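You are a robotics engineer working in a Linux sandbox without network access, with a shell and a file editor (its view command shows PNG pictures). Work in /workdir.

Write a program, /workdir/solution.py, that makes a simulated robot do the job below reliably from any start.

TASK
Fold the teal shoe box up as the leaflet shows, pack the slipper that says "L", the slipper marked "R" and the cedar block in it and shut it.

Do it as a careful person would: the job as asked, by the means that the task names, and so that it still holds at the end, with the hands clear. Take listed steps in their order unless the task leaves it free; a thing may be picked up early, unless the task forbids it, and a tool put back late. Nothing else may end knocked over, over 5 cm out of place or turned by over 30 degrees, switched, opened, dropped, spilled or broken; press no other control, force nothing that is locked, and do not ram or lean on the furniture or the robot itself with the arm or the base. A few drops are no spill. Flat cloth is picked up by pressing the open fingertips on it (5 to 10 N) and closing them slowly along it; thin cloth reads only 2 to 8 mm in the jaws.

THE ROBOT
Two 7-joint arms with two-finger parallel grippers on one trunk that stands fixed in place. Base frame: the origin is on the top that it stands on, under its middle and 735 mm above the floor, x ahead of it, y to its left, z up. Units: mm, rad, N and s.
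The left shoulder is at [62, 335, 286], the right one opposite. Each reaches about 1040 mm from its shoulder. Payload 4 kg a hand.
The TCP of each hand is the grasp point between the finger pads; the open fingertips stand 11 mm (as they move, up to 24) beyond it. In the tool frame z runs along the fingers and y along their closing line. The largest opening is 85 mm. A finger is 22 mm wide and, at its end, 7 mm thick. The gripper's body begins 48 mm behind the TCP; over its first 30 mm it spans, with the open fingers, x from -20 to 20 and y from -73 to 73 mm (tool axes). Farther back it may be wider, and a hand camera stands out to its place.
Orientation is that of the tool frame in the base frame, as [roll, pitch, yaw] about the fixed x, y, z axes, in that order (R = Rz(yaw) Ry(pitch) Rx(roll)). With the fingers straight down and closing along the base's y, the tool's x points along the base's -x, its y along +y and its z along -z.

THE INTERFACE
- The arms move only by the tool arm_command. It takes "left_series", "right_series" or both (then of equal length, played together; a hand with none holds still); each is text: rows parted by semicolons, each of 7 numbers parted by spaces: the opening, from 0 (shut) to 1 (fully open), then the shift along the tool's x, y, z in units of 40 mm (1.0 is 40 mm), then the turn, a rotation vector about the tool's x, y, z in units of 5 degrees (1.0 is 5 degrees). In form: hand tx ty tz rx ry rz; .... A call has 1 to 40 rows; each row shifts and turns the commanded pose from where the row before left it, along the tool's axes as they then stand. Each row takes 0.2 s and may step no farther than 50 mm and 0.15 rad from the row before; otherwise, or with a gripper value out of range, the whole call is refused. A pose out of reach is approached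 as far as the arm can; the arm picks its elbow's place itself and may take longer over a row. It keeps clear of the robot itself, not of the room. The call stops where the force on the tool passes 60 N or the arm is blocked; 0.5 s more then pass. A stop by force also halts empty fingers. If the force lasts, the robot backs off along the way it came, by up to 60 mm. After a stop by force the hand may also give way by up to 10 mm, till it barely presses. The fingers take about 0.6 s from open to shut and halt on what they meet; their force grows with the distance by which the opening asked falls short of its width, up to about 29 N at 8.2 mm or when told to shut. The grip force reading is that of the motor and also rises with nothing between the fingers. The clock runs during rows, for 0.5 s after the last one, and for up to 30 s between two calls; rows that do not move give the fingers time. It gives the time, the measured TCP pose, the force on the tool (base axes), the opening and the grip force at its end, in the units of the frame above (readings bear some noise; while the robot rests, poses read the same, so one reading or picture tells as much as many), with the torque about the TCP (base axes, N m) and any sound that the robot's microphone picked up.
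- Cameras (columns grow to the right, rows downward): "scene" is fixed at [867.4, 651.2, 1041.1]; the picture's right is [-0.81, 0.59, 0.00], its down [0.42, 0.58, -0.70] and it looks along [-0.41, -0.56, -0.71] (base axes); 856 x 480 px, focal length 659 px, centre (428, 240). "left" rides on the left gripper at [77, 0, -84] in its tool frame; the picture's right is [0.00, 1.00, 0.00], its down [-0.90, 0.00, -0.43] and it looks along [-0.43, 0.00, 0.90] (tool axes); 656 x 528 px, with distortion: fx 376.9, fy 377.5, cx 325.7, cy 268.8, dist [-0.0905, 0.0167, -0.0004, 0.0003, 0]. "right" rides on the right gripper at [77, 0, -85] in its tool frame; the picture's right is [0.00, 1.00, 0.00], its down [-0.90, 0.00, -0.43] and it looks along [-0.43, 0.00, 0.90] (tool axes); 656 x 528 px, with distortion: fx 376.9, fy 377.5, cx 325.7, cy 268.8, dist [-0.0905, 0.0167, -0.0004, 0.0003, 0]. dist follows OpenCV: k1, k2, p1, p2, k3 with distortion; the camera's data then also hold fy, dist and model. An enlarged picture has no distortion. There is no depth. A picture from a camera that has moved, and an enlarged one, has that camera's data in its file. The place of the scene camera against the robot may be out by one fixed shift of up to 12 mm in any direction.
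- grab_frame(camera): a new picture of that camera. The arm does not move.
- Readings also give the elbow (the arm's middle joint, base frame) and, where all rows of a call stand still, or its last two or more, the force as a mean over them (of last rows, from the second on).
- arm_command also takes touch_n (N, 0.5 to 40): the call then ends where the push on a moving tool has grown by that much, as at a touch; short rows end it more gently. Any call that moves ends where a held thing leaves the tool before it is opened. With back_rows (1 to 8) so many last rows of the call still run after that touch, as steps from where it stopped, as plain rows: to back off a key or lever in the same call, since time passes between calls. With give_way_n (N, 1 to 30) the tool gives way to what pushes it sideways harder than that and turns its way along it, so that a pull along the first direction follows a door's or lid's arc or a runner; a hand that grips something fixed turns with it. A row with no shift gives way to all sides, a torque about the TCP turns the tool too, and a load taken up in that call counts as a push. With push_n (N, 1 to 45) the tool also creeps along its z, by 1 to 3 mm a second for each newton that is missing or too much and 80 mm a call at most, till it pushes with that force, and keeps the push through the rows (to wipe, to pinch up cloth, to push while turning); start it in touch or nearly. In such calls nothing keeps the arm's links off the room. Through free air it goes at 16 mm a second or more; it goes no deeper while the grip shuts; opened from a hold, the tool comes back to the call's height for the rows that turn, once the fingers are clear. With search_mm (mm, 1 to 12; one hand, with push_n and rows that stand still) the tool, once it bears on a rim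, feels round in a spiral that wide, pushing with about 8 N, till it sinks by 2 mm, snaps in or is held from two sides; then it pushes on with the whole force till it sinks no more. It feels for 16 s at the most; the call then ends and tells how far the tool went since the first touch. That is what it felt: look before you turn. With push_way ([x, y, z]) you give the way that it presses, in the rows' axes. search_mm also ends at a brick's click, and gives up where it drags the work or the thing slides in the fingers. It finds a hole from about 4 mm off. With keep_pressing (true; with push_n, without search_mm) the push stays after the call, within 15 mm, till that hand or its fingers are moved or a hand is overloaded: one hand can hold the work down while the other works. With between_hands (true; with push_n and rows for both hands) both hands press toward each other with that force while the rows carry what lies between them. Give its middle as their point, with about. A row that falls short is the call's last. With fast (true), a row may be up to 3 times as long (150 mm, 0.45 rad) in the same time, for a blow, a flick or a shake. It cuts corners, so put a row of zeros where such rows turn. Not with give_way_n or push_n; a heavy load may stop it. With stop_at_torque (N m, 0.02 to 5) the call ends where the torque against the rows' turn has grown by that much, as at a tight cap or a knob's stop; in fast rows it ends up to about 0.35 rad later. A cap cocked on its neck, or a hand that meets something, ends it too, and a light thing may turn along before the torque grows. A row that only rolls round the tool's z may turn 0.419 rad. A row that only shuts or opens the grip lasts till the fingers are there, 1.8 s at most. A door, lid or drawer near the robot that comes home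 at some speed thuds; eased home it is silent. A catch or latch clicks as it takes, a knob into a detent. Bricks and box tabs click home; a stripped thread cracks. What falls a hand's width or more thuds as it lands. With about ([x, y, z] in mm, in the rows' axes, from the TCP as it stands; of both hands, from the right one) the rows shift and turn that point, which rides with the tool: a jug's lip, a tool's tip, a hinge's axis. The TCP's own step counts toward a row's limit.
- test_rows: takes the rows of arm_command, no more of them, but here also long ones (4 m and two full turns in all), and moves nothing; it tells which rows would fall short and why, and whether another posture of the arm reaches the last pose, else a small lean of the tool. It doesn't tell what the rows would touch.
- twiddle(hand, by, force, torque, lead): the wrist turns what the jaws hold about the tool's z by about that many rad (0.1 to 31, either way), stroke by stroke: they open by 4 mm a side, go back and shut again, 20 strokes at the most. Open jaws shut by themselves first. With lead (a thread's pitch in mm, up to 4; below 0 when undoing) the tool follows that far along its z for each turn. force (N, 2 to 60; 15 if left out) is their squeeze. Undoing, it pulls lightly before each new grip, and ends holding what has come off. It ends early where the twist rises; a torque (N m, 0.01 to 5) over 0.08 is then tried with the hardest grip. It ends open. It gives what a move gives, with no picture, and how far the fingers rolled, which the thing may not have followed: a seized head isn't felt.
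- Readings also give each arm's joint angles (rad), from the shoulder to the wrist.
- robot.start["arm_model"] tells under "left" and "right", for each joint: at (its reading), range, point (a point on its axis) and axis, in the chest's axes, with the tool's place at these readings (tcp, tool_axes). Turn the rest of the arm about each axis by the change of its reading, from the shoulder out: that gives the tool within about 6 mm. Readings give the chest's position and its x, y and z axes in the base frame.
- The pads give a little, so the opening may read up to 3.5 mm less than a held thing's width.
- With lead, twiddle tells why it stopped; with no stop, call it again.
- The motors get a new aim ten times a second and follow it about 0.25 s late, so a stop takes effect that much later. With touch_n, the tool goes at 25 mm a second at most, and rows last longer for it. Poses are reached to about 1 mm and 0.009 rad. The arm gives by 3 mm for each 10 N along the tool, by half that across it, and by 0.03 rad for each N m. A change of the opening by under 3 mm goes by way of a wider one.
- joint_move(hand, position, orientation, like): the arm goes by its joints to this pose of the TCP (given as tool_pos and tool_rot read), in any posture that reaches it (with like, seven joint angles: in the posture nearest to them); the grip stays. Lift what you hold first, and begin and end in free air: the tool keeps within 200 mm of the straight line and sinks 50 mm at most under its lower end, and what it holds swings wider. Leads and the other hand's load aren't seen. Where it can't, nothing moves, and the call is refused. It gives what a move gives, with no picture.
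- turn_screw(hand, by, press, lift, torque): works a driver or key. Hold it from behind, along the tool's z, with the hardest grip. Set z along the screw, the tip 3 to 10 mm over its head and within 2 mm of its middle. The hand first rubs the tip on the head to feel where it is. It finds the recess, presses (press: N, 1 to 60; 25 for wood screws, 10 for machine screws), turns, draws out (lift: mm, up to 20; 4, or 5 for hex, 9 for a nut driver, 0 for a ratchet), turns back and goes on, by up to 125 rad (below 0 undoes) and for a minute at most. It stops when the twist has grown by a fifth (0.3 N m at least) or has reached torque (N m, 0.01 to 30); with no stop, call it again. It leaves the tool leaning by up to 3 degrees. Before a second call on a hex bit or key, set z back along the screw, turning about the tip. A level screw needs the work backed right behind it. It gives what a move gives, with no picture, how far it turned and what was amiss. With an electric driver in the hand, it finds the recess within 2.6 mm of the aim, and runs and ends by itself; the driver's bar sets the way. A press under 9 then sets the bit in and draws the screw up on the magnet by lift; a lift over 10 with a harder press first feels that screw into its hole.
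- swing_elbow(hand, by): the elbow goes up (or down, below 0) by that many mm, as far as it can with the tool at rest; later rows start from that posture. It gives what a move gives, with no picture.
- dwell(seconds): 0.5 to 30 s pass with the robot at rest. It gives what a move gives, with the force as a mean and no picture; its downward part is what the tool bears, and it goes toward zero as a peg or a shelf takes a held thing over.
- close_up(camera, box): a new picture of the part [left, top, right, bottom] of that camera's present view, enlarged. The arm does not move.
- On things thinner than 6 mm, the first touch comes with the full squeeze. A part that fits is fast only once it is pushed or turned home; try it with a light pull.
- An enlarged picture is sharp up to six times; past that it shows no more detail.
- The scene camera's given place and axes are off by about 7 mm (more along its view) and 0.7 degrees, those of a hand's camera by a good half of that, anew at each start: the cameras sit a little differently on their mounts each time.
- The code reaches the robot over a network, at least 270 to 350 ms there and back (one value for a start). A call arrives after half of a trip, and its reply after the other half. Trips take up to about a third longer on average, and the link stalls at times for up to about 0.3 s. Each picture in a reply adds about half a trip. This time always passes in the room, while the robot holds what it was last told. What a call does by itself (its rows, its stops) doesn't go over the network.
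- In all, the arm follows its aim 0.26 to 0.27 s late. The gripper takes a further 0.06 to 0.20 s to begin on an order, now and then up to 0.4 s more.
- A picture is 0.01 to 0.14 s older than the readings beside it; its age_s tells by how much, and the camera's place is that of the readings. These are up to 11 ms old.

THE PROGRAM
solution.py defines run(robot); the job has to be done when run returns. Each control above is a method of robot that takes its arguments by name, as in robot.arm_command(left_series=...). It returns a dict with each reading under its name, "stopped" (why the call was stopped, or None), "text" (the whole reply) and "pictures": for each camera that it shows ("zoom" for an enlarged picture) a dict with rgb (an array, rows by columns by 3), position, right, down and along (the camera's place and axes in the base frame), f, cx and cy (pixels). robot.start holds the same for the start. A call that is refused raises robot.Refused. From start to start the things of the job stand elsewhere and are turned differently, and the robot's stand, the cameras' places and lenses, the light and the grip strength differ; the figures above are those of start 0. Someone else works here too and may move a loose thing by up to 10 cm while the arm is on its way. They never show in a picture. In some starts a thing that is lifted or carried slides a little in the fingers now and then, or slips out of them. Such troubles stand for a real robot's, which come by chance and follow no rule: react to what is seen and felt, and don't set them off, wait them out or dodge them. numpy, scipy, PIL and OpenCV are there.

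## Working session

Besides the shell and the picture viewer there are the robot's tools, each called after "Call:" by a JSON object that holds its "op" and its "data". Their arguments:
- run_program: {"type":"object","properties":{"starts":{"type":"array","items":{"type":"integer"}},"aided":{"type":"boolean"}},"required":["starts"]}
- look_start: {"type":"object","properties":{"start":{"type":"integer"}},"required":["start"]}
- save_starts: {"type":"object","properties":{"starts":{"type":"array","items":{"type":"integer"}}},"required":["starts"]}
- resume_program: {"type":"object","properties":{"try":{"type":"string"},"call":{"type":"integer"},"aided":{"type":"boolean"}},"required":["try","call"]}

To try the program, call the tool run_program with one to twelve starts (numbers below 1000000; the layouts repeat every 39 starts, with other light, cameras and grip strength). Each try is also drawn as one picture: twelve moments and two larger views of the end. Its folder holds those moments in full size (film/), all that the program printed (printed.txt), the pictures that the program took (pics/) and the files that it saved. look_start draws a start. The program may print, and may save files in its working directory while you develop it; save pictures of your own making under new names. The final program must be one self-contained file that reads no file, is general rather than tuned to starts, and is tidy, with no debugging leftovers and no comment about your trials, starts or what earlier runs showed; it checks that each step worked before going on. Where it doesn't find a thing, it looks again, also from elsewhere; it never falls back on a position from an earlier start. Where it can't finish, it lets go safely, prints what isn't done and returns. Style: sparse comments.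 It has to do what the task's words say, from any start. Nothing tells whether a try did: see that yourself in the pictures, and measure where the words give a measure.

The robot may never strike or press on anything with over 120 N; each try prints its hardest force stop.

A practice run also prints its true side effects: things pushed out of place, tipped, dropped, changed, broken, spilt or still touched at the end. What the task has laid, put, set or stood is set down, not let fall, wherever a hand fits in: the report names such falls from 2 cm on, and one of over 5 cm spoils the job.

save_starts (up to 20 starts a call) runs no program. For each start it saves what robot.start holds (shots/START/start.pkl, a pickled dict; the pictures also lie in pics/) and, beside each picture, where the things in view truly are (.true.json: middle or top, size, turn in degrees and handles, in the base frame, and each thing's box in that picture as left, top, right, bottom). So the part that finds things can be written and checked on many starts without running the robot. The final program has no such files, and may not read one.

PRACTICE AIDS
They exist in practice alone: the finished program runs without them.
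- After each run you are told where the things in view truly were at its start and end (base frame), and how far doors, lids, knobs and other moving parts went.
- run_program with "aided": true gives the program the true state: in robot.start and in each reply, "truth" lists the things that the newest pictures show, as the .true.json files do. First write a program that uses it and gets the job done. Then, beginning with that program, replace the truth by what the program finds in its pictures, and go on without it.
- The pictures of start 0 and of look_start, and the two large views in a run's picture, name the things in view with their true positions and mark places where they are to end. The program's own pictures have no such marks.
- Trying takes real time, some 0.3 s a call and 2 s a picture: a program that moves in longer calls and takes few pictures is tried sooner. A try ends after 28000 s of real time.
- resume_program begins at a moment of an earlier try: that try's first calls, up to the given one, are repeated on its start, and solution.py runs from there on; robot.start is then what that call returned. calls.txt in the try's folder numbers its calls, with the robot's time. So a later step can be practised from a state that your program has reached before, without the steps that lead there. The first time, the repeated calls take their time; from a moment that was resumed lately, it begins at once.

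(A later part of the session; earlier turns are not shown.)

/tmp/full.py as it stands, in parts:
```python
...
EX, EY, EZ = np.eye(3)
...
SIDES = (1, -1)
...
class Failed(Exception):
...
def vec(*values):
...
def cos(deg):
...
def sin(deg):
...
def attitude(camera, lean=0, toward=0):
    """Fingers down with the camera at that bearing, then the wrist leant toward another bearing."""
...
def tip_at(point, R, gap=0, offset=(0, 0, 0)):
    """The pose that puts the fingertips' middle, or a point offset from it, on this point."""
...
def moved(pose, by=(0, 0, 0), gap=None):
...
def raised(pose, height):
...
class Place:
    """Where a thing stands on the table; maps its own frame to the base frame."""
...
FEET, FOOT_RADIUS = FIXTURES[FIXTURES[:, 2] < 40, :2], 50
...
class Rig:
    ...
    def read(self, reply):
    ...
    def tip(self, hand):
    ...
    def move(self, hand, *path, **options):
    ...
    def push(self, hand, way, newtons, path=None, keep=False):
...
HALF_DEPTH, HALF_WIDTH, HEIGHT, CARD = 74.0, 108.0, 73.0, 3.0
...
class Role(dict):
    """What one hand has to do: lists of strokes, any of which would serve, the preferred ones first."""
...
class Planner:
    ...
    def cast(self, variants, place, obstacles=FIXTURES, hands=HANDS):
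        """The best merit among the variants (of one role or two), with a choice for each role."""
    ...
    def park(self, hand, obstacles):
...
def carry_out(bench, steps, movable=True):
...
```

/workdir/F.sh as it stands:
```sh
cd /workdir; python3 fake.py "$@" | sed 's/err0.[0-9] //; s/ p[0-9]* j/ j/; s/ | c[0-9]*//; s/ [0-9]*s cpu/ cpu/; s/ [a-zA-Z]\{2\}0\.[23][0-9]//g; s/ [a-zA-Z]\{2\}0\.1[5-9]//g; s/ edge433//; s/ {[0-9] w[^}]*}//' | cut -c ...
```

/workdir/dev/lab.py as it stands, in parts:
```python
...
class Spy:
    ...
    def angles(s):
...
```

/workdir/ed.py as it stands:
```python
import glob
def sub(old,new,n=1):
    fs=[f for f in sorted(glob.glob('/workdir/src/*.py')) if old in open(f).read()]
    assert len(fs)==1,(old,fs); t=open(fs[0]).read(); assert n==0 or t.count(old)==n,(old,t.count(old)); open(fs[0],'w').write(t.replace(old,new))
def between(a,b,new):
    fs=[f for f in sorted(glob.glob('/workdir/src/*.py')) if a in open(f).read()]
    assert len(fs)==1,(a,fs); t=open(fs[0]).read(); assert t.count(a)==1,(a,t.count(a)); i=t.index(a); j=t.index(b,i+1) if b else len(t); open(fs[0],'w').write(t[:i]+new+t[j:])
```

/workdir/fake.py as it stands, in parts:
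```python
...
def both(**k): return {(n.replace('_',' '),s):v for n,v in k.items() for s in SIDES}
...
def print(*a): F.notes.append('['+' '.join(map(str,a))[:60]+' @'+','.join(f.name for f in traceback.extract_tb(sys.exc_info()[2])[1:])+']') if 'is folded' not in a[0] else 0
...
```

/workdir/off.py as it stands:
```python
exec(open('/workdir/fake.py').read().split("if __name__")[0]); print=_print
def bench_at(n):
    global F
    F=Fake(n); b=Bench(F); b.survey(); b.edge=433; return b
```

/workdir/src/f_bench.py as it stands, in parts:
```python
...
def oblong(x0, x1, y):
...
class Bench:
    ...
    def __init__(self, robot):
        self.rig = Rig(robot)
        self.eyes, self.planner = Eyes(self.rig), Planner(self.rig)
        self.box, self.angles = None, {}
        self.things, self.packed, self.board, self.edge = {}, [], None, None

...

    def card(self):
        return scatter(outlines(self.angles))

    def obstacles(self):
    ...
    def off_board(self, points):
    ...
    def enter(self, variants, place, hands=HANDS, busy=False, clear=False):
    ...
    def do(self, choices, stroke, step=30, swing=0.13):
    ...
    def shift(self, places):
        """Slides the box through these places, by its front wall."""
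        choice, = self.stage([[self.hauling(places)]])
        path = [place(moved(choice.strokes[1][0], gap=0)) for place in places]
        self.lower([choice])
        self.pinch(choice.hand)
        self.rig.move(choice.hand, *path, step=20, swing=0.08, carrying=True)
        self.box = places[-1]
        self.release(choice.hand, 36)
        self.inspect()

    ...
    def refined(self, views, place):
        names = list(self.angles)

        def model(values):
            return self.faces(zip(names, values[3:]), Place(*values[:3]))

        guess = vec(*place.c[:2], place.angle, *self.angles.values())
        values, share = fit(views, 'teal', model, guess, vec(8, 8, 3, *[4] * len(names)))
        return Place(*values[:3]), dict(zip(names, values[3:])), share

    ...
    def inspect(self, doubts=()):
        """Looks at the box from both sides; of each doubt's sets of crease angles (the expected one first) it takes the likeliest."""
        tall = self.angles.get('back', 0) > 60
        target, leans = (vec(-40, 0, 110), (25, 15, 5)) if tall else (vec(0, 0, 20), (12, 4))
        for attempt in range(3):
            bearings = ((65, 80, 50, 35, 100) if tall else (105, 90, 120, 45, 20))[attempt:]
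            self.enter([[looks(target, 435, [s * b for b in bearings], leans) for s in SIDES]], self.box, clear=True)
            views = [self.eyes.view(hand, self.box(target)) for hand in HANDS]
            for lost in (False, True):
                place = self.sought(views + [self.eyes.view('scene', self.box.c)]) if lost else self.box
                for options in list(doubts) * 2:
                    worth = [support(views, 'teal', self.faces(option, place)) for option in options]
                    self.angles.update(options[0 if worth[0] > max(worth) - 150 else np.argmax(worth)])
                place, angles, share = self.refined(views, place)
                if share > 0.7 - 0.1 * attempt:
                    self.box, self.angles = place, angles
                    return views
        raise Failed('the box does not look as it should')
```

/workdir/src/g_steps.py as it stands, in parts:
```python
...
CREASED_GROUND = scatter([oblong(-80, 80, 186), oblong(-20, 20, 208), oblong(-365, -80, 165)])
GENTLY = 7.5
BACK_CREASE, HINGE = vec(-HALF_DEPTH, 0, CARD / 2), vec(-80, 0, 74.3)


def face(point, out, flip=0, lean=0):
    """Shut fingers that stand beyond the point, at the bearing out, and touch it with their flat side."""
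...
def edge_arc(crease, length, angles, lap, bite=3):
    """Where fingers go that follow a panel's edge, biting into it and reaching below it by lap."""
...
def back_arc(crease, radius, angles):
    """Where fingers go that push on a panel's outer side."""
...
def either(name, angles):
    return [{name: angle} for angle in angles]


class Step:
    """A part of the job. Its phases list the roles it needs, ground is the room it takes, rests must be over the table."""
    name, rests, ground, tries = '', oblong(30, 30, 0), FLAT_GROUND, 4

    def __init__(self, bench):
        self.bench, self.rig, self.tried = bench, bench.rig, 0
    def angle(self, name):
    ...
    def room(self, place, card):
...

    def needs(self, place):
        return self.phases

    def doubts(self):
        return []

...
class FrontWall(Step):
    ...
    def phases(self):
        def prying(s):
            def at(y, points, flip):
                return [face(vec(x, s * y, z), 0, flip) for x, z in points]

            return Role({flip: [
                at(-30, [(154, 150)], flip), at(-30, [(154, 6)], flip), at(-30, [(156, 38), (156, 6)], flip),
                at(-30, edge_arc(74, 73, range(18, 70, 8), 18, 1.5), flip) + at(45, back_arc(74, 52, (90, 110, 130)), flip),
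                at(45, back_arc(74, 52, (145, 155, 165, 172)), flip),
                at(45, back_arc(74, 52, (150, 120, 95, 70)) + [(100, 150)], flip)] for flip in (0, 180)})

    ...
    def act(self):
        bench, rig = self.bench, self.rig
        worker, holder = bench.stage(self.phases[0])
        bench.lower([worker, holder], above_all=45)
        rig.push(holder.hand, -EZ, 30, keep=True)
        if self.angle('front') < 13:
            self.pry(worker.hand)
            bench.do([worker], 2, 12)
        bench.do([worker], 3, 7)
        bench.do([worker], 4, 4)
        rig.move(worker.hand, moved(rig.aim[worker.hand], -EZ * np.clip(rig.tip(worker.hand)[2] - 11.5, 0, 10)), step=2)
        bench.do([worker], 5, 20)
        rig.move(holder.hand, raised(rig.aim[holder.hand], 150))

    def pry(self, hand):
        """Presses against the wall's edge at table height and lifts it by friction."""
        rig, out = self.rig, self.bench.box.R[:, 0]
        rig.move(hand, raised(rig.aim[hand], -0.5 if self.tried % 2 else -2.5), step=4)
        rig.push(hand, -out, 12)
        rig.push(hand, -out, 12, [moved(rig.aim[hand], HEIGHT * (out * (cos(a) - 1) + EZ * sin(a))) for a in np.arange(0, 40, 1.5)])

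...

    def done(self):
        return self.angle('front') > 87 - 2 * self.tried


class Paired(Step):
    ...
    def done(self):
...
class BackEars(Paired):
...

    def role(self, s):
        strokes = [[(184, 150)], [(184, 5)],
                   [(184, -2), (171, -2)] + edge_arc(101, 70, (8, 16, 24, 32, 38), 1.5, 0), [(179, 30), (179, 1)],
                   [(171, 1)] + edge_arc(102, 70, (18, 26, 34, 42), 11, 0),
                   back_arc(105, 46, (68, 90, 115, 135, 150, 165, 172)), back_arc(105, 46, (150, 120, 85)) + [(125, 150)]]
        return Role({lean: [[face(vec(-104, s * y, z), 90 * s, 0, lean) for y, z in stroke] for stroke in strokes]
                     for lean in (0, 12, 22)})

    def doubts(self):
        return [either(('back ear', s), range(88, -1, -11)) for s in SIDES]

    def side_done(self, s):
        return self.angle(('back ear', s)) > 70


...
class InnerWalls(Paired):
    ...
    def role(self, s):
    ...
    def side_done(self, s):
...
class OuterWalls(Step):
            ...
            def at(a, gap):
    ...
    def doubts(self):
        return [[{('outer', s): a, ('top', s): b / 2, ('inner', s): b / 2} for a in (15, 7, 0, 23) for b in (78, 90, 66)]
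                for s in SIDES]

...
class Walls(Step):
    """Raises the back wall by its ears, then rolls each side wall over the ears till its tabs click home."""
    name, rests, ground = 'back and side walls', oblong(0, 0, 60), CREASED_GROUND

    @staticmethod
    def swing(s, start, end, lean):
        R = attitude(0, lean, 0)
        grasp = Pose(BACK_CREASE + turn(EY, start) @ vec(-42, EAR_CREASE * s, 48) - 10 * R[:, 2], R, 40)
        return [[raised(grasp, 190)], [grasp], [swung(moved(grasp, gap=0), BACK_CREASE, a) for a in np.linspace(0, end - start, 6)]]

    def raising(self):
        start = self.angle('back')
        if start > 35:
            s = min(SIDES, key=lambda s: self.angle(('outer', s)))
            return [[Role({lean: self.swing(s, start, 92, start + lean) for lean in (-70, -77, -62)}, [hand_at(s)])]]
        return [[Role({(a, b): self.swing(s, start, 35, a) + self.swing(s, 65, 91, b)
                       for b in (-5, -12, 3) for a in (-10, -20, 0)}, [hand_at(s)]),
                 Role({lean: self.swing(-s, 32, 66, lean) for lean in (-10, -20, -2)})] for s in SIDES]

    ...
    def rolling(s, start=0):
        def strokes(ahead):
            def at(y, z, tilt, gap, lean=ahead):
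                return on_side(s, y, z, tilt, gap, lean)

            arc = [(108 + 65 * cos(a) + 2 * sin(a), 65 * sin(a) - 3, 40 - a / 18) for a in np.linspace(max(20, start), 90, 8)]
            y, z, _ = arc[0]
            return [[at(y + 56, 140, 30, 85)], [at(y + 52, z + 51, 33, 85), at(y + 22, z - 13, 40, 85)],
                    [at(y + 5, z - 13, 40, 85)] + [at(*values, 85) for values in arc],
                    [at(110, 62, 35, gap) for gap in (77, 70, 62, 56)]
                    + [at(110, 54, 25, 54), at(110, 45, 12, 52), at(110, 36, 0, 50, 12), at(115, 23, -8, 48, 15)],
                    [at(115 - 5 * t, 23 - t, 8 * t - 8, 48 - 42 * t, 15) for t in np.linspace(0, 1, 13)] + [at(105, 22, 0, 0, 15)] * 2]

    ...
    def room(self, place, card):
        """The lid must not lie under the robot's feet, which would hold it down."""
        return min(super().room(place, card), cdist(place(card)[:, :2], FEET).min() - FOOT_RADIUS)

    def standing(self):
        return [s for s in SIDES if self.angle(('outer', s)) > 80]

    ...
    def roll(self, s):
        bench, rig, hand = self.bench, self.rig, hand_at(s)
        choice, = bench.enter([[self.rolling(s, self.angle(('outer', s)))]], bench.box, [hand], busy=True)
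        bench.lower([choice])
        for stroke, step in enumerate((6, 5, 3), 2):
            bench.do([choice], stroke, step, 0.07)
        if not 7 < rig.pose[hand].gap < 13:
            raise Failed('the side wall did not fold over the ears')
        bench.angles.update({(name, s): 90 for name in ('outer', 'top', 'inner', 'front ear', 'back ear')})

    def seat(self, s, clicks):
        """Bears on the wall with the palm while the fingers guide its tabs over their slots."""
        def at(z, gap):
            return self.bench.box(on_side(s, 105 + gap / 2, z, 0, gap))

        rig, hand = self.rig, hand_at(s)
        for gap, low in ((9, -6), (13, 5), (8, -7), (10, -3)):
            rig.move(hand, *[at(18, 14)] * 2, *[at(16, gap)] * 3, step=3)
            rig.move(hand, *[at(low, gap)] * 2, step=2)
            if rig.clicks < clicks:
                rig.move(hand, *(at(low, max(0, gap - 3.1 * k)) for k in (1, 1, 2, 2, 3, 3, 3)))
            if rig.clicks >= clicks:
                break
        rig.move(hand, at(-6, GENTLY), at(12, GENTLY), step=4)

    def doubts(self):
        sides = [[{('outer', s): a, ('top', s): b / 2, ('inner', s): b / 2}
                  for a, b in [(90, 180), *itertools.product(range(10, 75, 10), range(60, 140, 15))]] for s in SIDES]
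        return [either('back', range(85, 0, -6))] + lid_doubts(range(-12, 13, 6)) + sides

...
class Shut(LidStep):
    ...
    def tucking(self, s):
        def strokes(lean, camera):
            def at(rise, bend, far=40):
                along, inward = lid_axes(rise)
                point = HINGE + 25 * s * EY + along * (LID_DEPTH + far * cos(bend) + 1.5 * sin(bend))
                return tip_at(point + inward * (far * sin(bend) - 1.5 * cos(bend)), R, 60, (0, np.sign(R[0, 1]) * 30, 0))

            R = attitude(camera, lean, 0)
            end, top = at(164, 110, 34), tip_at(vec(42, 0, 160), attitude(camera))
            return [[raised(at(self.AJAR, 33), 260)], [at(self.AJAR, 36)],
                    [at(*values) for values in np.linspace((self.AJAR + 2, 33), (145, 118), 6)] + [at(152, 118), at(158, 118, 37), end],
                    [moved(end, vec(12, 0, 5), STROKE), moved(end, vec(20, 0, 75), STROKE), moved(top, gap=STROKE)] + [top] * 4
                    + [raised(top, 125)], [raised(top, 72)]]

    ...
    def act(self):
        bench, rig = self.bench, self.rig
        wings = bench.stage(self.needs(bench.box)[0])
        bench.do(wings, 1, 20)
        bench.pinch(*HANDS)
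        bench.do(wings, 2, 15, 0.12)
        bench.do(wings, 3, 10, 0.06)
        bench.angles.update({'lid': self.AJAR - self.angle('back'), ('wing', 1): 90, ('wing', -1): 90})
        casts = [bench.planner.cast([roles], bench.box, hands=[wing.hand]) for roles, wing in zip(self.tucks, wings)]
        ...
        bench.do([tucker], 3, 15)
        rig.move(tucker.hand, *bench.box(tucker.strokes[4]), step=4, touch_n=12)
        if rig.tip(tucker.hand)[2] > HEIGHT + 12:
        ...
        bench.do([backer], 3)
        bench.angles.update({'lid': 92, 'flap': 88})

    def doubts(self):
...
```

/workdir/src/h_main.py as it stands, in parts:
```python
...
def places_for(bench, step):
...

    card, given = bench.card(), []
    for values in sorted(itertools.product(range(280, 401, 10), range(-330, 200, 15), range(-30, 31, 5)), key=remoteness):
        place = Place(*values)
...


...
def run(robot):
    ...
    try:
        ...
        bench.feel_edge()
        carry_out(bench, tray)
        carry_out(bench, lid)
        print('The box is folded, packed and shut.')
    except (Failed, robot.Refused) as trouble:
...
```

```bash
cd /workdir && cat > /tmp/e.py <<'EOF'
exec(open('/workdir/ed.py').read())
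sub("""at(-30, edge_arc(74, 73, range(18, 70, 8), 18, 1.5), flip) + at(45, back_arc(74, 52, (90, 110, 130)), flip),""",
    """at(-30, edge_arc(74, 73, (62, 70), 13, 0), flip) + at(45, back_arc(74, 57, (90, 110, 130)), flip),""")
between("        if self.angle('front') < 13:", "        bench.do([worker], 3, 7)", """        if self.angle('front') < 13:
            self.pry(worker.hand, 0, 40, 0.5 if self.tried % 2 else 2.5, 12)
            bench.do([worker], 2, 12)
        self.pry(worker.hand, np.clip(self.angle('front'), 15, 52), 56, 13, 5)
""")
between("    def pry(self, hand):", "    def doubts(self):\n        return [either('front'", '''    def pry(self, hand, start, end, lap, newtons):
        """Presses against the wall's edge and lifts it by friction."""
        def edge(angle):
            return HEIGHT * (out * (cos(angle) - 1) + EZ * sin(angle))

        rig, out = self.rig, self.bench.box.R[:, 0]
        rig.move(hand, raised(moved(rig.aim[hand], edge(start)), edge(start)[2] - lap), step=4)
        rig.push(hand, -out, newtons)
        rig.push(hand, -out, newtons, [moved(rig.aim[hand], edge(a) - edge(start)) for a in np.arange(start, end, 1.5)])

''')
between("    def role(self, s):\n        strokes = [[(270, 150)]", "    def side_done(self, s):\n        return self.angle(('top'", '''    def role(self, s):
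        rising = [(HALF_WIDTH + 76.5 * cos(outer) + 75.5 * cos(outer + bend), 76.5 * sin(outer) + 75.5 * sin(outer + bend) - 9.5)
                  for outer, bend in ((0, 25), (8, 33), (13, 42), (14, 55), (12, 70), (5, 85))]
        strokes = [[(270, 150)], [(270, 5)], [(269, -2), (257, -2)], edge_arc(186, 74, range(0, 43, 7), 1.5),
                   [(257, 36), (265, 15), (265, 2)], [(256, 2)] + rising,
                   edge_arc(184, 54, (110, 130, 145, 160, 172), 0), [(140, 30), (165, 55), (200, 60), (200, 150)]]
        return Role({flip: [[face(vec(0, s * y, z), 90 * s, flip) for y, z in stroke] for stroke in strokes] for flip in (0, 180)})

    def doubts(self):
        return [side_doubts(s, [0], range(90, -1, -10)) for s in SIDES]

''')
sub("""    return [{name: angle} for angle in angles]
""", '''    return [{name: angle} for angle in angles]


def side_doubts(s, outers, bends, reversed_too=False):
    """The bend of a side wall's double crease gathers in one of its two lines."""
    return [{('outer', s): outer, ('top', s): top, ('inner', s): bend - top}
            for outer in outers for bend in bends for top in (0.9 * bend, 0.1 * bend, -35)[:2 + reversed_too]]
''')
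between("        return [[{('outer', s): a, ('top', s): b / 2, ('inner', s): b / 2} for a in (15", "\n    def done(self):\n        return min(self.angle(('outer'", """        return [side_doubts(s, (15, 7, 0, 23), (80, 90, 68)) for s in SIDES]
""")
sub("arc = [(108 + 65 * cos(a) + 2 * sin(a), 65 * sin(a) - 3, 40 - a / 18) for a in np.linspace(max(20, start), 90, 8)]",
    "arc = [(108 + 65 * cos(a) + 2 * sin(a), 65 * sin(a) - 4 + a / 18, 41) for a in np.linspace(max(20, start), 90, 8)]")
sub("[at(110, 62, 35, gap) for gap in (77, 70, 62, 56)]\n", "[at(110, 66, 40, 77), at(110, 64, 38, 70), at(110, 62, 36, 62), at(110, 62, 35, 56)]\n")
sub("FEET).min() - FOOT_RADIUS)", "FEET).min() - FOOT_RADIUS + 6)")
sub("if self.angle(('outer', s)) > 80]", "if self.angle(('outer', s)) > 80 and self.angle(('top', s)) + self.angle(('inner', s)) > 165]")
between("        for gap, low in ((9, -6)", "            if rig.clicks >= clicks:", """        for low in (-5, 3, -7):
            rig.move(hand, *[at(18, 14)] * 2, *[at(16, 9)] * 3, step=3)
            rig.move(hand, *[at(low, 9)] * 2, step=2)
            for gap in (12.5, 9, 5, 14, 18):
                if rig.clicks < clicks:
                    rig.move(hand, *[at(low, gap)] * 3)
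""")
between("        sides = [[{('outer', s): a,", "        return [either('back', range(85", """        sides = [[{(name, s): 90 for name in ROLLED}] + side_doubts(s, range(10, 85, 10), range(60, 140, 15), True) for s in SIDES]
""")
sub("for name in ('outer', 'top', 'inner', 'front ear', 'back ear')})", "for name in ROLLED})")
sub("GENTLY = 7.5\n", "GENTLY = 7.5\nROLLED = ('outer', 'top', 'inner', 'front ear', 'back ear')\nTRAY = {'front': 89, 'back': 86, **{(name, s): 90 for name in ROLLED for s in SIDES}}\n")
sub("        names = list(self.angles)\n", "        names = [name for name in self.angles if name not in self.fixed]\n")
sub("place.angle, *self.angles.values())", "place.angle, *(self.angles[name] for name in names))")
sub("self.box, self.angles = None, {}", "self.box, self.angles, self.fixed = None, {}, set()")
sub("""    def card(self):""", """    def fix(self, angles):
        self.angles.update(angles)
        self.fixed.update(angles)
        self.inspect()

    def card(self):""")
sub("        carry_out(bench, tray)\n", "        carry_out(bench, tray)\n        bench.fix(TRAY)\n")
# final presses
sub("""                    + [raised(top, 125)], [raised(top, 72)]]""", """                    + [raised(top, 125)], [tip_at(vec(x, y, 95), top.R) for x, y in ((42, 0), (0, -104 * s), (0, 104 * s))]]""")
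between("        rig.move(tucker.hand, *bench.box(tucker.strokes[4]), step=4", "        bench.angles.update({'lid': 92", """        middle, *rims = bench.box(tucker.strokes[4])
        self.press(tucker.hand, middle)
        bench.do([backer], 3)
        bench.planner.park(backer.hand, bench.obstacles())
        for rim in rims:
            rig.move(tucker.hand, rim)
            self.press(tucker.hand, rim)
        rig.move(tucker.hand, raised(rig.aim[tucker.hand], 200))
""")
sub("""        bench.angles.update({'lid': 92, 'flap': 88})
""", """
    def press(self, hand, over):
        self.rig.move(hand, raised(over, HEIGHT - 1), step=4, touch_n=12)
        if self.rig.tip(hand)[2] > HEIGHT + 12:
            raise Failed('the lid does not go down')
        self.rig.push(hand, -EZ, 15)
        self.rig.move(hand, over)
""")
sub("""        self.press(tucker.hand, middle)
""", """        self.press(tucker.hand, middle)
        bench.angles.update({'lid': 92, 'flap': 88})
""")
sub("[tip_at(vec(x, y, 95), top.R) for x, y in ((42, 0), (0, -104 * s), (0, 104 * s))]]", "[raised(top, 95)]]")
between("        middle, *rims = bench.box", "    def press(self, hand, over)", """        self.press(tucker.hand, bench.box(tucker.strokes[4][0]))
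        bench.angles.update({'lid': 92, 'flap': 88})
        rig.move(tucker.hand, raised(rig.aim[tucker.hand], 200))
        bench.do([backer], 3)
        for choice in bench.enter([[self.firming(s) for s in SIDES]], bench.box):
            bench.do([choice], 1)
            self.press(choice.hand, rig.aim[choice.hand])
            bench.do([choice], 0)

""")
sub("""    def needs(self, place):
        rise = self.rise if""", """    @staticmethod
    def firming(s):
        return Role({(lean, camera): [[tip_at(vec(0, 104 * s, z), attitude(camera, lean, 90 * s))] for z in (160, 90)]
                     for lean in (0, 8) for camera in (0, 90 * s)})

    def needs(self, place):
        rise = self.rise if""")
EOF
python3 /tmp/e.py && sh F.sh 17 21 0 1
```

```text
17 (198,70,11) edge355 ->(300,105,-5) bw-9.00 [back and side walls: it is out of reach @g,act,raise_back,stage,enter,g,enter] bw-9.00 [back and side walls: it is out of reach @g,act,raise_back,stage,enter,g,enter] bw-9.00 [back and side walls: it is out of reach @g,act,raise_back,stage,enter,g,enter] bw-9.00 [back and side walls
21 (267,-248,31) ->(400,-180,0) [slipper L: the box does not look as it should @make_room,g,shift,stage,g,inspect] [Stopped at: the box does not look as it should. Not done: fr @carry_out,review,g,inspect] j0 cpu36 y-616
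0 (363,-275,8) ->(400,-150,4) [slipper L: the box does not look as it should @make_room,g,shift,stage,g,inspect] [Stopped at: the box does not look as it should. Not done: fr @carry_out,review,g,inspect] j1 cpu36 y-652
1 (216,119,32) ->(340,0,0) ->(360,105,-10) [Stopped at: the box does not look as it should. Not done: fr @carry_out,review,g,inspect] j1 cpu21 y-434
```

```bash
cd /workdir && cat > /tmp/e.py <<'EOF'
exec(open('/workdir/ed.py').read())
sub("""                    self.box, self.angles = place, angles
""","""                    self.box = place
                    self.angles.update(angles)
""")
EOF
python3 /tmp/e.py; cat > /tmp/t.py <<'EOF'
exec(open('/workdir/off.py').read())
b=bench_at(17); b.edge=355
b.angles.update({'front':89,**both(front_ear=87,back_ear=87,top=70,inner=8,outer=15)})
w=Walls(b); card=b.card(); print(b.board[0].c,b.board[0].angle,b.board[1], b.planner.span)
for a in (-20,-15,-10,-5,0):
  for x in (320,335,345,355):
    o=[]
    for y in range(60,160,15):
        p=Place(x,y,a); r=w.room(p,card)
        if r>-12: o.append('%d:r%d(%d,%d) %s'%(y,r,b.off_board(p(w.ground)),cdist(p(card)[:, :2], FEET).min()-50,','.join('%.2f'%b.planner.cast(v,p)[0] for v in w.phases)))
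    if o: print(a,x,*o,sep=' | ')
EOF
python3 /tmp/t.py
```

```text
[184.3 560.2   0. ] 65.89340209960938 [140.3  98.9] (np.float64(-440.0), np.float64(772.6080734872234))
-20 | 320 | 90:r-10(78,-16) 0.13,0.30,-9.00
-20 | 335 | 60:r-11(101,-17) 0.26,0.30,-9.00 | 75:r-8(87,-14) 0.25,0.30,-9.00 | 90:r-5(74,-11) 0.20,0.30,-9.00
-20 | 345 | 60:r-10(97,-7) 0.26,0.30,-9.00 | 75:r-10(83,-5) 0.26,0.30,-9.00 | 90:r-10(70,-14) 0.26,0.30,-9.00
-15 | 320 | 120:r-11(63,-17) -9.00,0.30,-0.94
-15 | 335 | 60:r-4(111,-10) 0.25,0.30,-1.65 | 75:r-5(98,-11) 0.20,0.30,-1.02 | 90:r-4(84,-10) 0.16,0.30,-1.32 | 105:r0(72,-6) 0.12,0.30,-1.13 | 120:r-4(62,-10) 0.09,0.30,-0.93
-15 | 345 | 60:r-5(107,0) 0.26,0.30,-1.61 | 75:r-5(94,-1) 0.25,0.30,-1.46 | 90:r-5(85,0) 0.21,0.30,-1.29 | 105:r-5(71,0) 0.17,0.30,-1.11 | 120:r-7(58,-13) 0.14,0.30,-0.62
-10 | 335 | 75:r-3(104,-9) 0.17,0.30,-1.30 | 90:r1(97,-4) 0.12,0.30,-0.46 | 105:r1(84,-4) 0.08,0.30,-0.40 | 120:r-2(70,-8) 0.04,0.30,0.26 | 135:r-7(57,-13) -9.00,0.30,0.26
-10 | 345 | 75:r-3(107,-9) 0.22,0.30,0.26 | 90:r0(94,5) 0.17,0.30,0.26 | 105:r0(80,5) 0.13,0.30,0.26 | 120:r0(66,0) 0.10,0.30,0.26 | 135:r0(57,-5) 0.06,0.30,0.26 | 150:r-9(47,-15) 0.04,0.30,0.26
-10 | 355 | 75:r-10(103,-7) 0.26,0.30,0.26 | 90:r-10(90,7) 0.22,0.30,0.26 | 105:r-10(79,15) 0.18,0.30,0.26 | 120:r-10(70,9) 0.15,0.30,0.26 | 135:r-10(56,-1) 0.12,0.30,0.26 | 150:r-10(43,-16) 0.09,0.30,0.26
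-5 | 320 | 105:r-9(74,-15) -9.00,0.30,0.26
-5 | 335 | 105:r-2(88,-8) 0.05,0.30,0.26 | 120:r-6(75,-12) -9.00,0.30,0.26
-5 | 345 | 105:r-2(89,-8) 0.10,0.30,0.28 | 120:r1(81,-4) 0.06,0.30,0.28 | 135:r-5(67,-11) -9.00,0.30,0.28 | 150:r-11(54,-17) -9.00,0.30,0.28
-5 | 355 | 105:r-5(91,-7) 0.15,0.30,0.28 | 120:r-5(77,4) 0.11,0.30,0.28 | 135:r-5(63,-1) 0.08,0.30,0.28 | 150:r-5(50,-8) 0.05,0.30,0.28
0 | 320 | 135:r-9(55,-15) -9.00,0.28,0.28
0 | 335 | 135:r-7(63,-13) -9.00,0.30,0.28
0 | 345 | 135:r-3(70,-9) -9.00,0.30,0.28
0 | 355 | 135:r0(75,-6) 0.04,0.30,0.28 | 150:r-6(65,-12) -9.00,0.30,0.28
```

```bash
cd /workdir && cat > /tmp/e.py <<'EOF'
exec(open('/workdir/ed.py').read())
sub("'back and side walls', oblong(0, 0, 60)","'back and side walls', oblong(-5, -5, 60)")
sub("range(280, 401, 10)","range(285, 406, 10)")
EOF
python3 /tmp/e.py; sh F.sh 17 21 0 1 38 18
```

```text
17 (198,70,11) edge355 ->(305,105,-5) ->(345,90,-10) ->(305,0,0) ->(295,0,0) sl0.11 j4 cpu40 y-435
21 (267,-248,31) ->(395,-135,0) ->(345,-120,0) ->(335,-135,4) j2 cpu41 y-597
0 (363,-275,8) ->(395,-150,4) ->(355,-135,0) ->(335,-150,5) sl0.14 j1 cpu42 y-652
1 (216,119,32) ->(345,0,0) ->(365,105,-10) ->(345,0,0) sl0.14 j2 cpu28 y-440
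38 (231,126,-20) edge381 ->(325,0,0) ->(365,105,-10) ->(325,0,0) j3 cpu38 y-440
18 (227,-268,11) edge407 ->(345,-180,-4) ->(375,-105,9) ->(335,-60,0) ->(335,-150,10) ->(315,-30,5) j3 cpu51 y-683
```

```bash
cd /workdir && python3 mk.py
```

```text
(no output)
```

Call:
{"op": "run_program", "data": {"starts": [17,1,0], "aided": true}}

```text
start 17: the program ran to its end; ended at 653 s after 299 calls; force stops 0; side effects: sandal box on the floor; picture: runs/047_start17/film.png
truly, at the start (base frame, mm): teal shoe box middle [198.0, 70.0, 2.0], turned 101.0 degrees; slipper middle [126.0, 545.0, 25.0], turned 67.0 degrees; teal shoe box inside top [194.0, 69.0, 3.0], turned 101.0 degrees; slipper middle [211.0, 507.0, 25.0], turned 64.0 degrees; cedar block middle [223.0, 649.0, 17.0], turned -20.0 degrees; teal shoe box left front ear middle [332.0, -45.0, 2.0], turned to -0.0 degrees (shut 90.0, open 0.0); teal shoe box front wall middle [306.0, 91.0, 2.0], turned to 0.0 degrees (shut 90.0, open 0.0); teal shoe box left outer wall middle [226.0, -72.0, 2.0], turned to 0.0 degrees (shut 90.0, open 0.0); teal shoe box left wall top middle [234.0, -111.0, 2.0], turned to 0.0 degrees (shut 90.0, open 0.0); teal shoe box left inner wall middle [241.0, -150.0, 2.0], turned to 0.0 degrees (shut 90.0, open 0.0); teal shoe box right front ear middle [278.0, 227.0, 2.0], turned to -0.0 degrees (shut 90.0, open 0.0); white work board middle [187.0, 567.0, 4.0], turned -24.0 degrees; teal shoe box left back ear middle [118.0, -87.0, 2.0], turned to 0.0 degrees (shut 90.0, open 0.0); teal shoe box right outer wall middle [170.0, 212.0, 2.0], turned to 0.0 degrees (shut 90.0, open 0.0); teal shoe box back wall middle [89.0, 48.0, 2.0], turned to -0.0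 degrees (shut 90.0, open 0.0); teal shoe box right wall top middle [162.0, 251.0, 2.0], turned to 0.0 degrees (shut 90.0, open 0.0)
truly, at the end (base frame, mm): teal shoe box middle [306.0, -147.0, -672.0], turned 85.0 degrees; slipper middle [126.0, 545.0, 25.0], turned 67.0 degrees; teal shoe box inside top [305.0, -147.0, -668.0], turned 85.0 degrees; slipper middle [211.0, 507.0, 25.0], turned 64.0 degrees; cedar block middle [223.0, 649.0, 17.0], turned -20.0 degrees
truly, parts that move: teal shoe box left front ear turns from 90 (shut) to 0 (open) degrees: -0 at the start, -78.8 to 167.6 on the way, 85.5 at the end; teal shoe box front wall turns from 90 (shut) to 0 (open) degrees: 0 at the start, 0 to 162.1 on the way, 85.8 at the end; teal shoe box left outer wall turns from 90 (shut) to 0 (open) degrees: 0 at the start, 0 to 42.8 on the way, 14 at the end; teal shoe box left wall top turns from 90 (shut) to 0 (open) degrees: 0 at the start, 0 to 156 on the way, 74.6 at the end; teal shoe box left inner wall turns from 90 (shut) to 0 (open) degrees: 0 at the start, 0 to 17.8 on the way, 5.2 at the end; teal shoe box right front ear turns from 90 (shut) to 0 (open) degrees: -0 at the start, -78.8 to 166.4 on the way, 84.8 at the end; teal shoe box left back ear turns from 90 (shut) to 0 (open) degrees: 0 at the start, 0 to 170 on the way, 85.9 at the end; teal shoe box right outer wall turns from 90 (shut) to 0 (open) degrees: 0 at the start, 0 to 86.5 on the way, 34.4 at the end
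back and side walls: the side wall did not fold over the ears
back and side walls: a hand met something on its way down
back and side walls: the side wall did not fold over the ears
Stopped at: the box does not look as it should. Not done: back and side walls, slipper L, slipper R, cedar block, tuck flap, shutting the lid.

start 1: the program ran to its end; ended at 810 s after 352 calls; force stops 0; side effects: none; picture: runs/047_start1/film.png
truly, at the start (base frame, mm): teal shoe box middle [216.0, 119.0, 2.0], turned 122.0 degrees; slipper middle [240.0, 579.0, 25.0], turned -20.0 degrees; teal shoe box inside top [213.0, 117.0, 3.0], turned 122.0 degrees; slipper middle [206.0, 492.0, 25.0], turned -23.0 degrees; cedar block middle [349.0, 487.0, 17.0], turned -107.0 degrees; teal shoe box left front ear middle [382.0, 60.0, 2.0], turned to -0.0 degrees (shut 90.0, open 0.0); teal shoe box left outer wall middle [293.0, -4.0, 2.0], turned to 0.0 degrees (shut 90.0, open 0.0); teal shoe box left wall top middle [315.0, -37.0, 2.0], turned to 0.0 degrees (shut 90.0, open 0.0); teal shoe box left inner wall middle [336.0, -71.0, 2.0], turned to 0.0 degrees (shut 90.0, open 0.0); teal shoe box front wall middle [309.0, 178.0, 2.0], turned to 0.0 degrees (shut 90.0, open 0.0); teal shoe box left back ear middle [198.0, -57.0, 2.0], turned to 0.0 degrees (shut 90.0, open 0.0); teal shoe box back wall middle [122.0, 60.0, 2.0], turned to -0.0 degrees (shut 90.0, open 0.0); white work board middle [265.0, 519.0, 4.0], turned -111.0 degrees; teal shoe box right front ear middle [235.0, 295.0, 2.0], turned to -0.0 degrees (shut 90.0, open 0.0); teal shoe box left lid wing middle [96.0, -104.0, 2.0], turned to 0.0 degrees (shut 90.0, open 0.0); teal shoe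 box right outer wall middle [139.0, 242.0, 2.0], turned to 0.0 degrees (shut 90.0, open 0.0)
truly, at the end (base frame, mm): teal shoe box left wall top middle [356.0, 10.0, 74.0], turned to 94.3 degrees (shut 90.0, open 0.0); teal shoe box right wall top middle [383.0, 219.0, 74.0], turned to 94.8 degrees (shut 90.0, open 0.0); teal shoe box left lid wing middle [353.0, 18.0, 44.0], turned to 88.7 degrees (shut 90.0, open 0.0); teal shoe box right lid wing middle [378.0, 212.0, 44.0], turned to 88.3 degrees (shut 90.0, open 0.0); teal shoe box left front ear middle [397.0, 5.0, 38.0], turned to 89.6 degrees (shut 90.0, open 0.0); teal shoe box right front ear middle [423.0, 214.0, 38.0], turned to 89.6 degrees (shut 90.0, open 0.0); teal shoe box left outer wall middle [356.0, 7.0, 38.0], turned to 89.6 degrees (shut 90.0, open 0.0); teal shoe box right outer wall middle [383.0, 222.0, 38.0], turned to 89.7 degrees (shut 90.0, open 0.0); teal shoe box left inner wall middle [357.0, 14.0, 38.0], turned to 85.5 degrees (shut 90.0, open 0.0); teal shoe box right inner wall middle [382.0, 216.0, 38.0], turned to 85.5 degrees (shut 90.0, open 0.0); teal shoe box lid middle [365.0, 115.0, 72.0], turned to 94.2 degrees (shut 90.0, open 0.0); teal shoe box front wall middle [444.0, 105.0, 38.0], turned to 88.7 degrees (shut 90.0, open 0.0); teal shoe box tuck flap middle [438.0, 106.0, 37.0], turned to 85.1 degrees (shut 90.0, open 0.0); teal shoe box back wall middle [295.0, 124.0, 38.0], turned to 87.6 degrees (shut 90.0, open 0.0)
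truly, parts that move: teal shoe box left front ear turns from 90 (shut) to 0 (open) degrees: -0 at the start, -78.8 to 166.5 on the way, 89.6 at the end; teal shoe box left outer wall turns from 90 (shut) to 0 (open) degrees: 0 at the start, 0 to 90.3 on the way, 89.6 at the end; teal shoe box left wall top turns from 90 (shut) to 0 (open) degrees: 0 at the start, 0 to 155.7 on the way, 94.3 at the end; teal shoe box left inner wall turns from 90 (shut) to 0 (open) degrees: 0 at the start, 0 to 108.3 on the way, 85.5 at the end; teal shoe box front wall turns from 90 (shut) to 0 (open) degrees: 0 at the start, 0 to 162.4 on the way, 88.7 at the end; teal shoe box left back ear turns from 90 (shut) to 0 (open) degrees: 0 at the start, 0 to 170.8 on the way, 89.6 at the end; teal shoe box back wall turns from 90 (shut) to 0 (open) degrees: -0 at the start, -0.3 to 91.8 on the way, 87.6 at the end; teal shoe box right front ear turns from 90 (shut) to 0 (open) degrees: -0 at the start, -78.8 to 167.5 on the way, 89.6 at the end
back and side walls: the side wall did not fold over the ears
back and side walls: a hand met something on its way down
The box is folded, packed and shut.

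start 0: the program ran to its end; ended at 809 s after 361 calls; force stops 0; side effects: none; picture: runs/047_start0/film.png
truly, at the start (base frame, mm): teal shoe box middle [363.0, -275.0, 2.0], turned 98.0 degrees; slipper middle [315.0, 255.0, 25.0], turned -58.0 degrees; teal shoe box inside top [359.0, -276.0, 3.0], turned 98.0 degrees; slipper middle [235.0, 206.0, 25.0], turned -61.0 degrees; cedar block middle [345.0, 115.0, 17.0], turned -145.0 degrees; teal shoe box front wall middle [472.0, -259.0, 2.0], turned to 0.0 degrees (shut 90.0, open 0.0); teal shoe box right front ear middle [450.0, -122.0, 2.0], turned to -0.0 degrees (shut 90.0, open 0.0); teal shoe box left front ear middle [491.0, -396.0, 2.0], turned to -0.0 degrees (shut 90.0, open 0.0); white work board middle [298.0, 192.0, 4.0], turned -149.0 degrees; teal shoe box right inner wall middle [330.0, -53.0, 2.0], turned to 0.0 degrees (shut 90.0, open 0.0); teal shoe box right outer wall middle [341.0, -132.0, 2.0], turned to 0.0 degrees (shut 90.0, open 0.0); teal shoe box left outer wall middle [384.0, -419.0, 2.0], turned to 0.0 degrees (shut 90.0, open 0.0); teal shoe box right wall top middle [336.0, -92.0, 2.0], turned to 0.0 degrees (shut 90.0, open 0.0); teal shoe box left wall top middle [390.0, -458.0, 2.0], turned to 0.0 degrees (shut 90.0, open 0.0); teal shoe box back wall middle [253.0, -291.0, 2.0], turned to -0.0 degrees (shut 90.0, open 0.0); teal shoe box left inner wall middle [395.0, -497.0, 2.0], turned to 0.0 degrees (shut 90.0, open 0.0)
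truly, at the end (base frame, mm): teal shoe box left wall top middle [328.0, -239.0, 74.0], turned to 92.4 degrees (shut 90.0, open 0.0); teal shoe box right wall top middle [309.0, -30.0, 74.0], turned to 93.1 degrees (shut 90.0, open 0.0); teal shoe box left lid wing middle [324.0, -232.0, 44.0], turned to 88.2 degrees (shut 90.0, open 0.0); teal shoe box right lid wing middle [307.0, -37.0, 44.0], turned to 88.2 degrees (shut 90.0, open 0.0); teal shoe box left front ear middle [368.0, -236.0, 37.0], turned to 89.6 degrees (shut 90.0, open 0.0); teal shoe box right front ear middle [350.0, -26.0, 37.0], turned to 89.6 degrees (shut 90.0, open 0.0); teal shoe box left outer wall middle [328.0, -243.0, 38.0], turned to 89.7 degrees (shut 90.0, open 0.0); teal shoe box right outer wall middle [309.0, -26.0, 38.0], turned to 89.7 degrees (shut 90.0, open 0.0); teal shoe box left inner wall middle [328.0, -236.0, 38.0], turned to 87.9 degrees (shut 90.0, open 0.0); teal shoe box right inner wall middle [310.0, -33.0, 38.0], turned to 87.3 degrees (shut 90.0, open 0.0); teal shoe box lid middle [315.0, -135.0, 72.0], turned to 93.6 degrees (shut 90.0, open 0.0); teal shoe box front wall middle [393.0, -128.0, 38.0], turned to 89.8 degrees (shut 90.0, open 0.0); teal shoe box tuck flap middle [388.0, -128.0, 37.0], turned to 85.8 degrees (shut 90.0, open 0.0); teal shoe box back wall middle [244.0, -141.0, 38.0], turned to 88.2 degrees (shut 90.0, open 0.0); white work board middle [298.0, 192.0, 4.0], turned -149.0 degrees
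truly, parts that move: teal shoe box front wall turns from 90 (shut) to 0 (open) degrees: 0 at the start, 0 to 162.2 on the way, 89.8 at the end; teal shoe box right front ear turns from 90 (shut) to 0 (open) degrees: -0 at the start, -78.8 to 167.6 on the way, 89.6 at the end; teal shoe box left front ear turns from 90 (shut) to 0 (open) degrees: -0 at the start, -78.8 to 167.5 on the way, 89.6 at the end; teal shoe box right inner wall turns from 90 (shut) to 0 (open) degrees: 0 at the start, -0.6 to 109.1 on the way, 87.3 at the end; teal shoe box right outer wall turns from 90 (shut) to 0 (open) degrees: 0 at the start, 0 to 90.3 on the way, 89.7 at the end; teal shoe box left outer wall turns from 90 (shut) to 0 (open) degrees: 0 at the start, 0 to 90.3 on the way, 89.7 at the end; teal shoe box right wall top turns from 90 (shut) to 0 (open) degrees: 0 at the start, 0 to 156.5 on the way, 93.1 at the end; teal shoe box left wall top turns from 90 (shut) to 0 (open) degrees: 0 at the start, 0 to 155.9 on the way, 92.4 at the end
back and side walls: the side wall did not fold over the ears
back and side walls: the side wall did not fold over the ears
The box is folded, packed and shut.
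```

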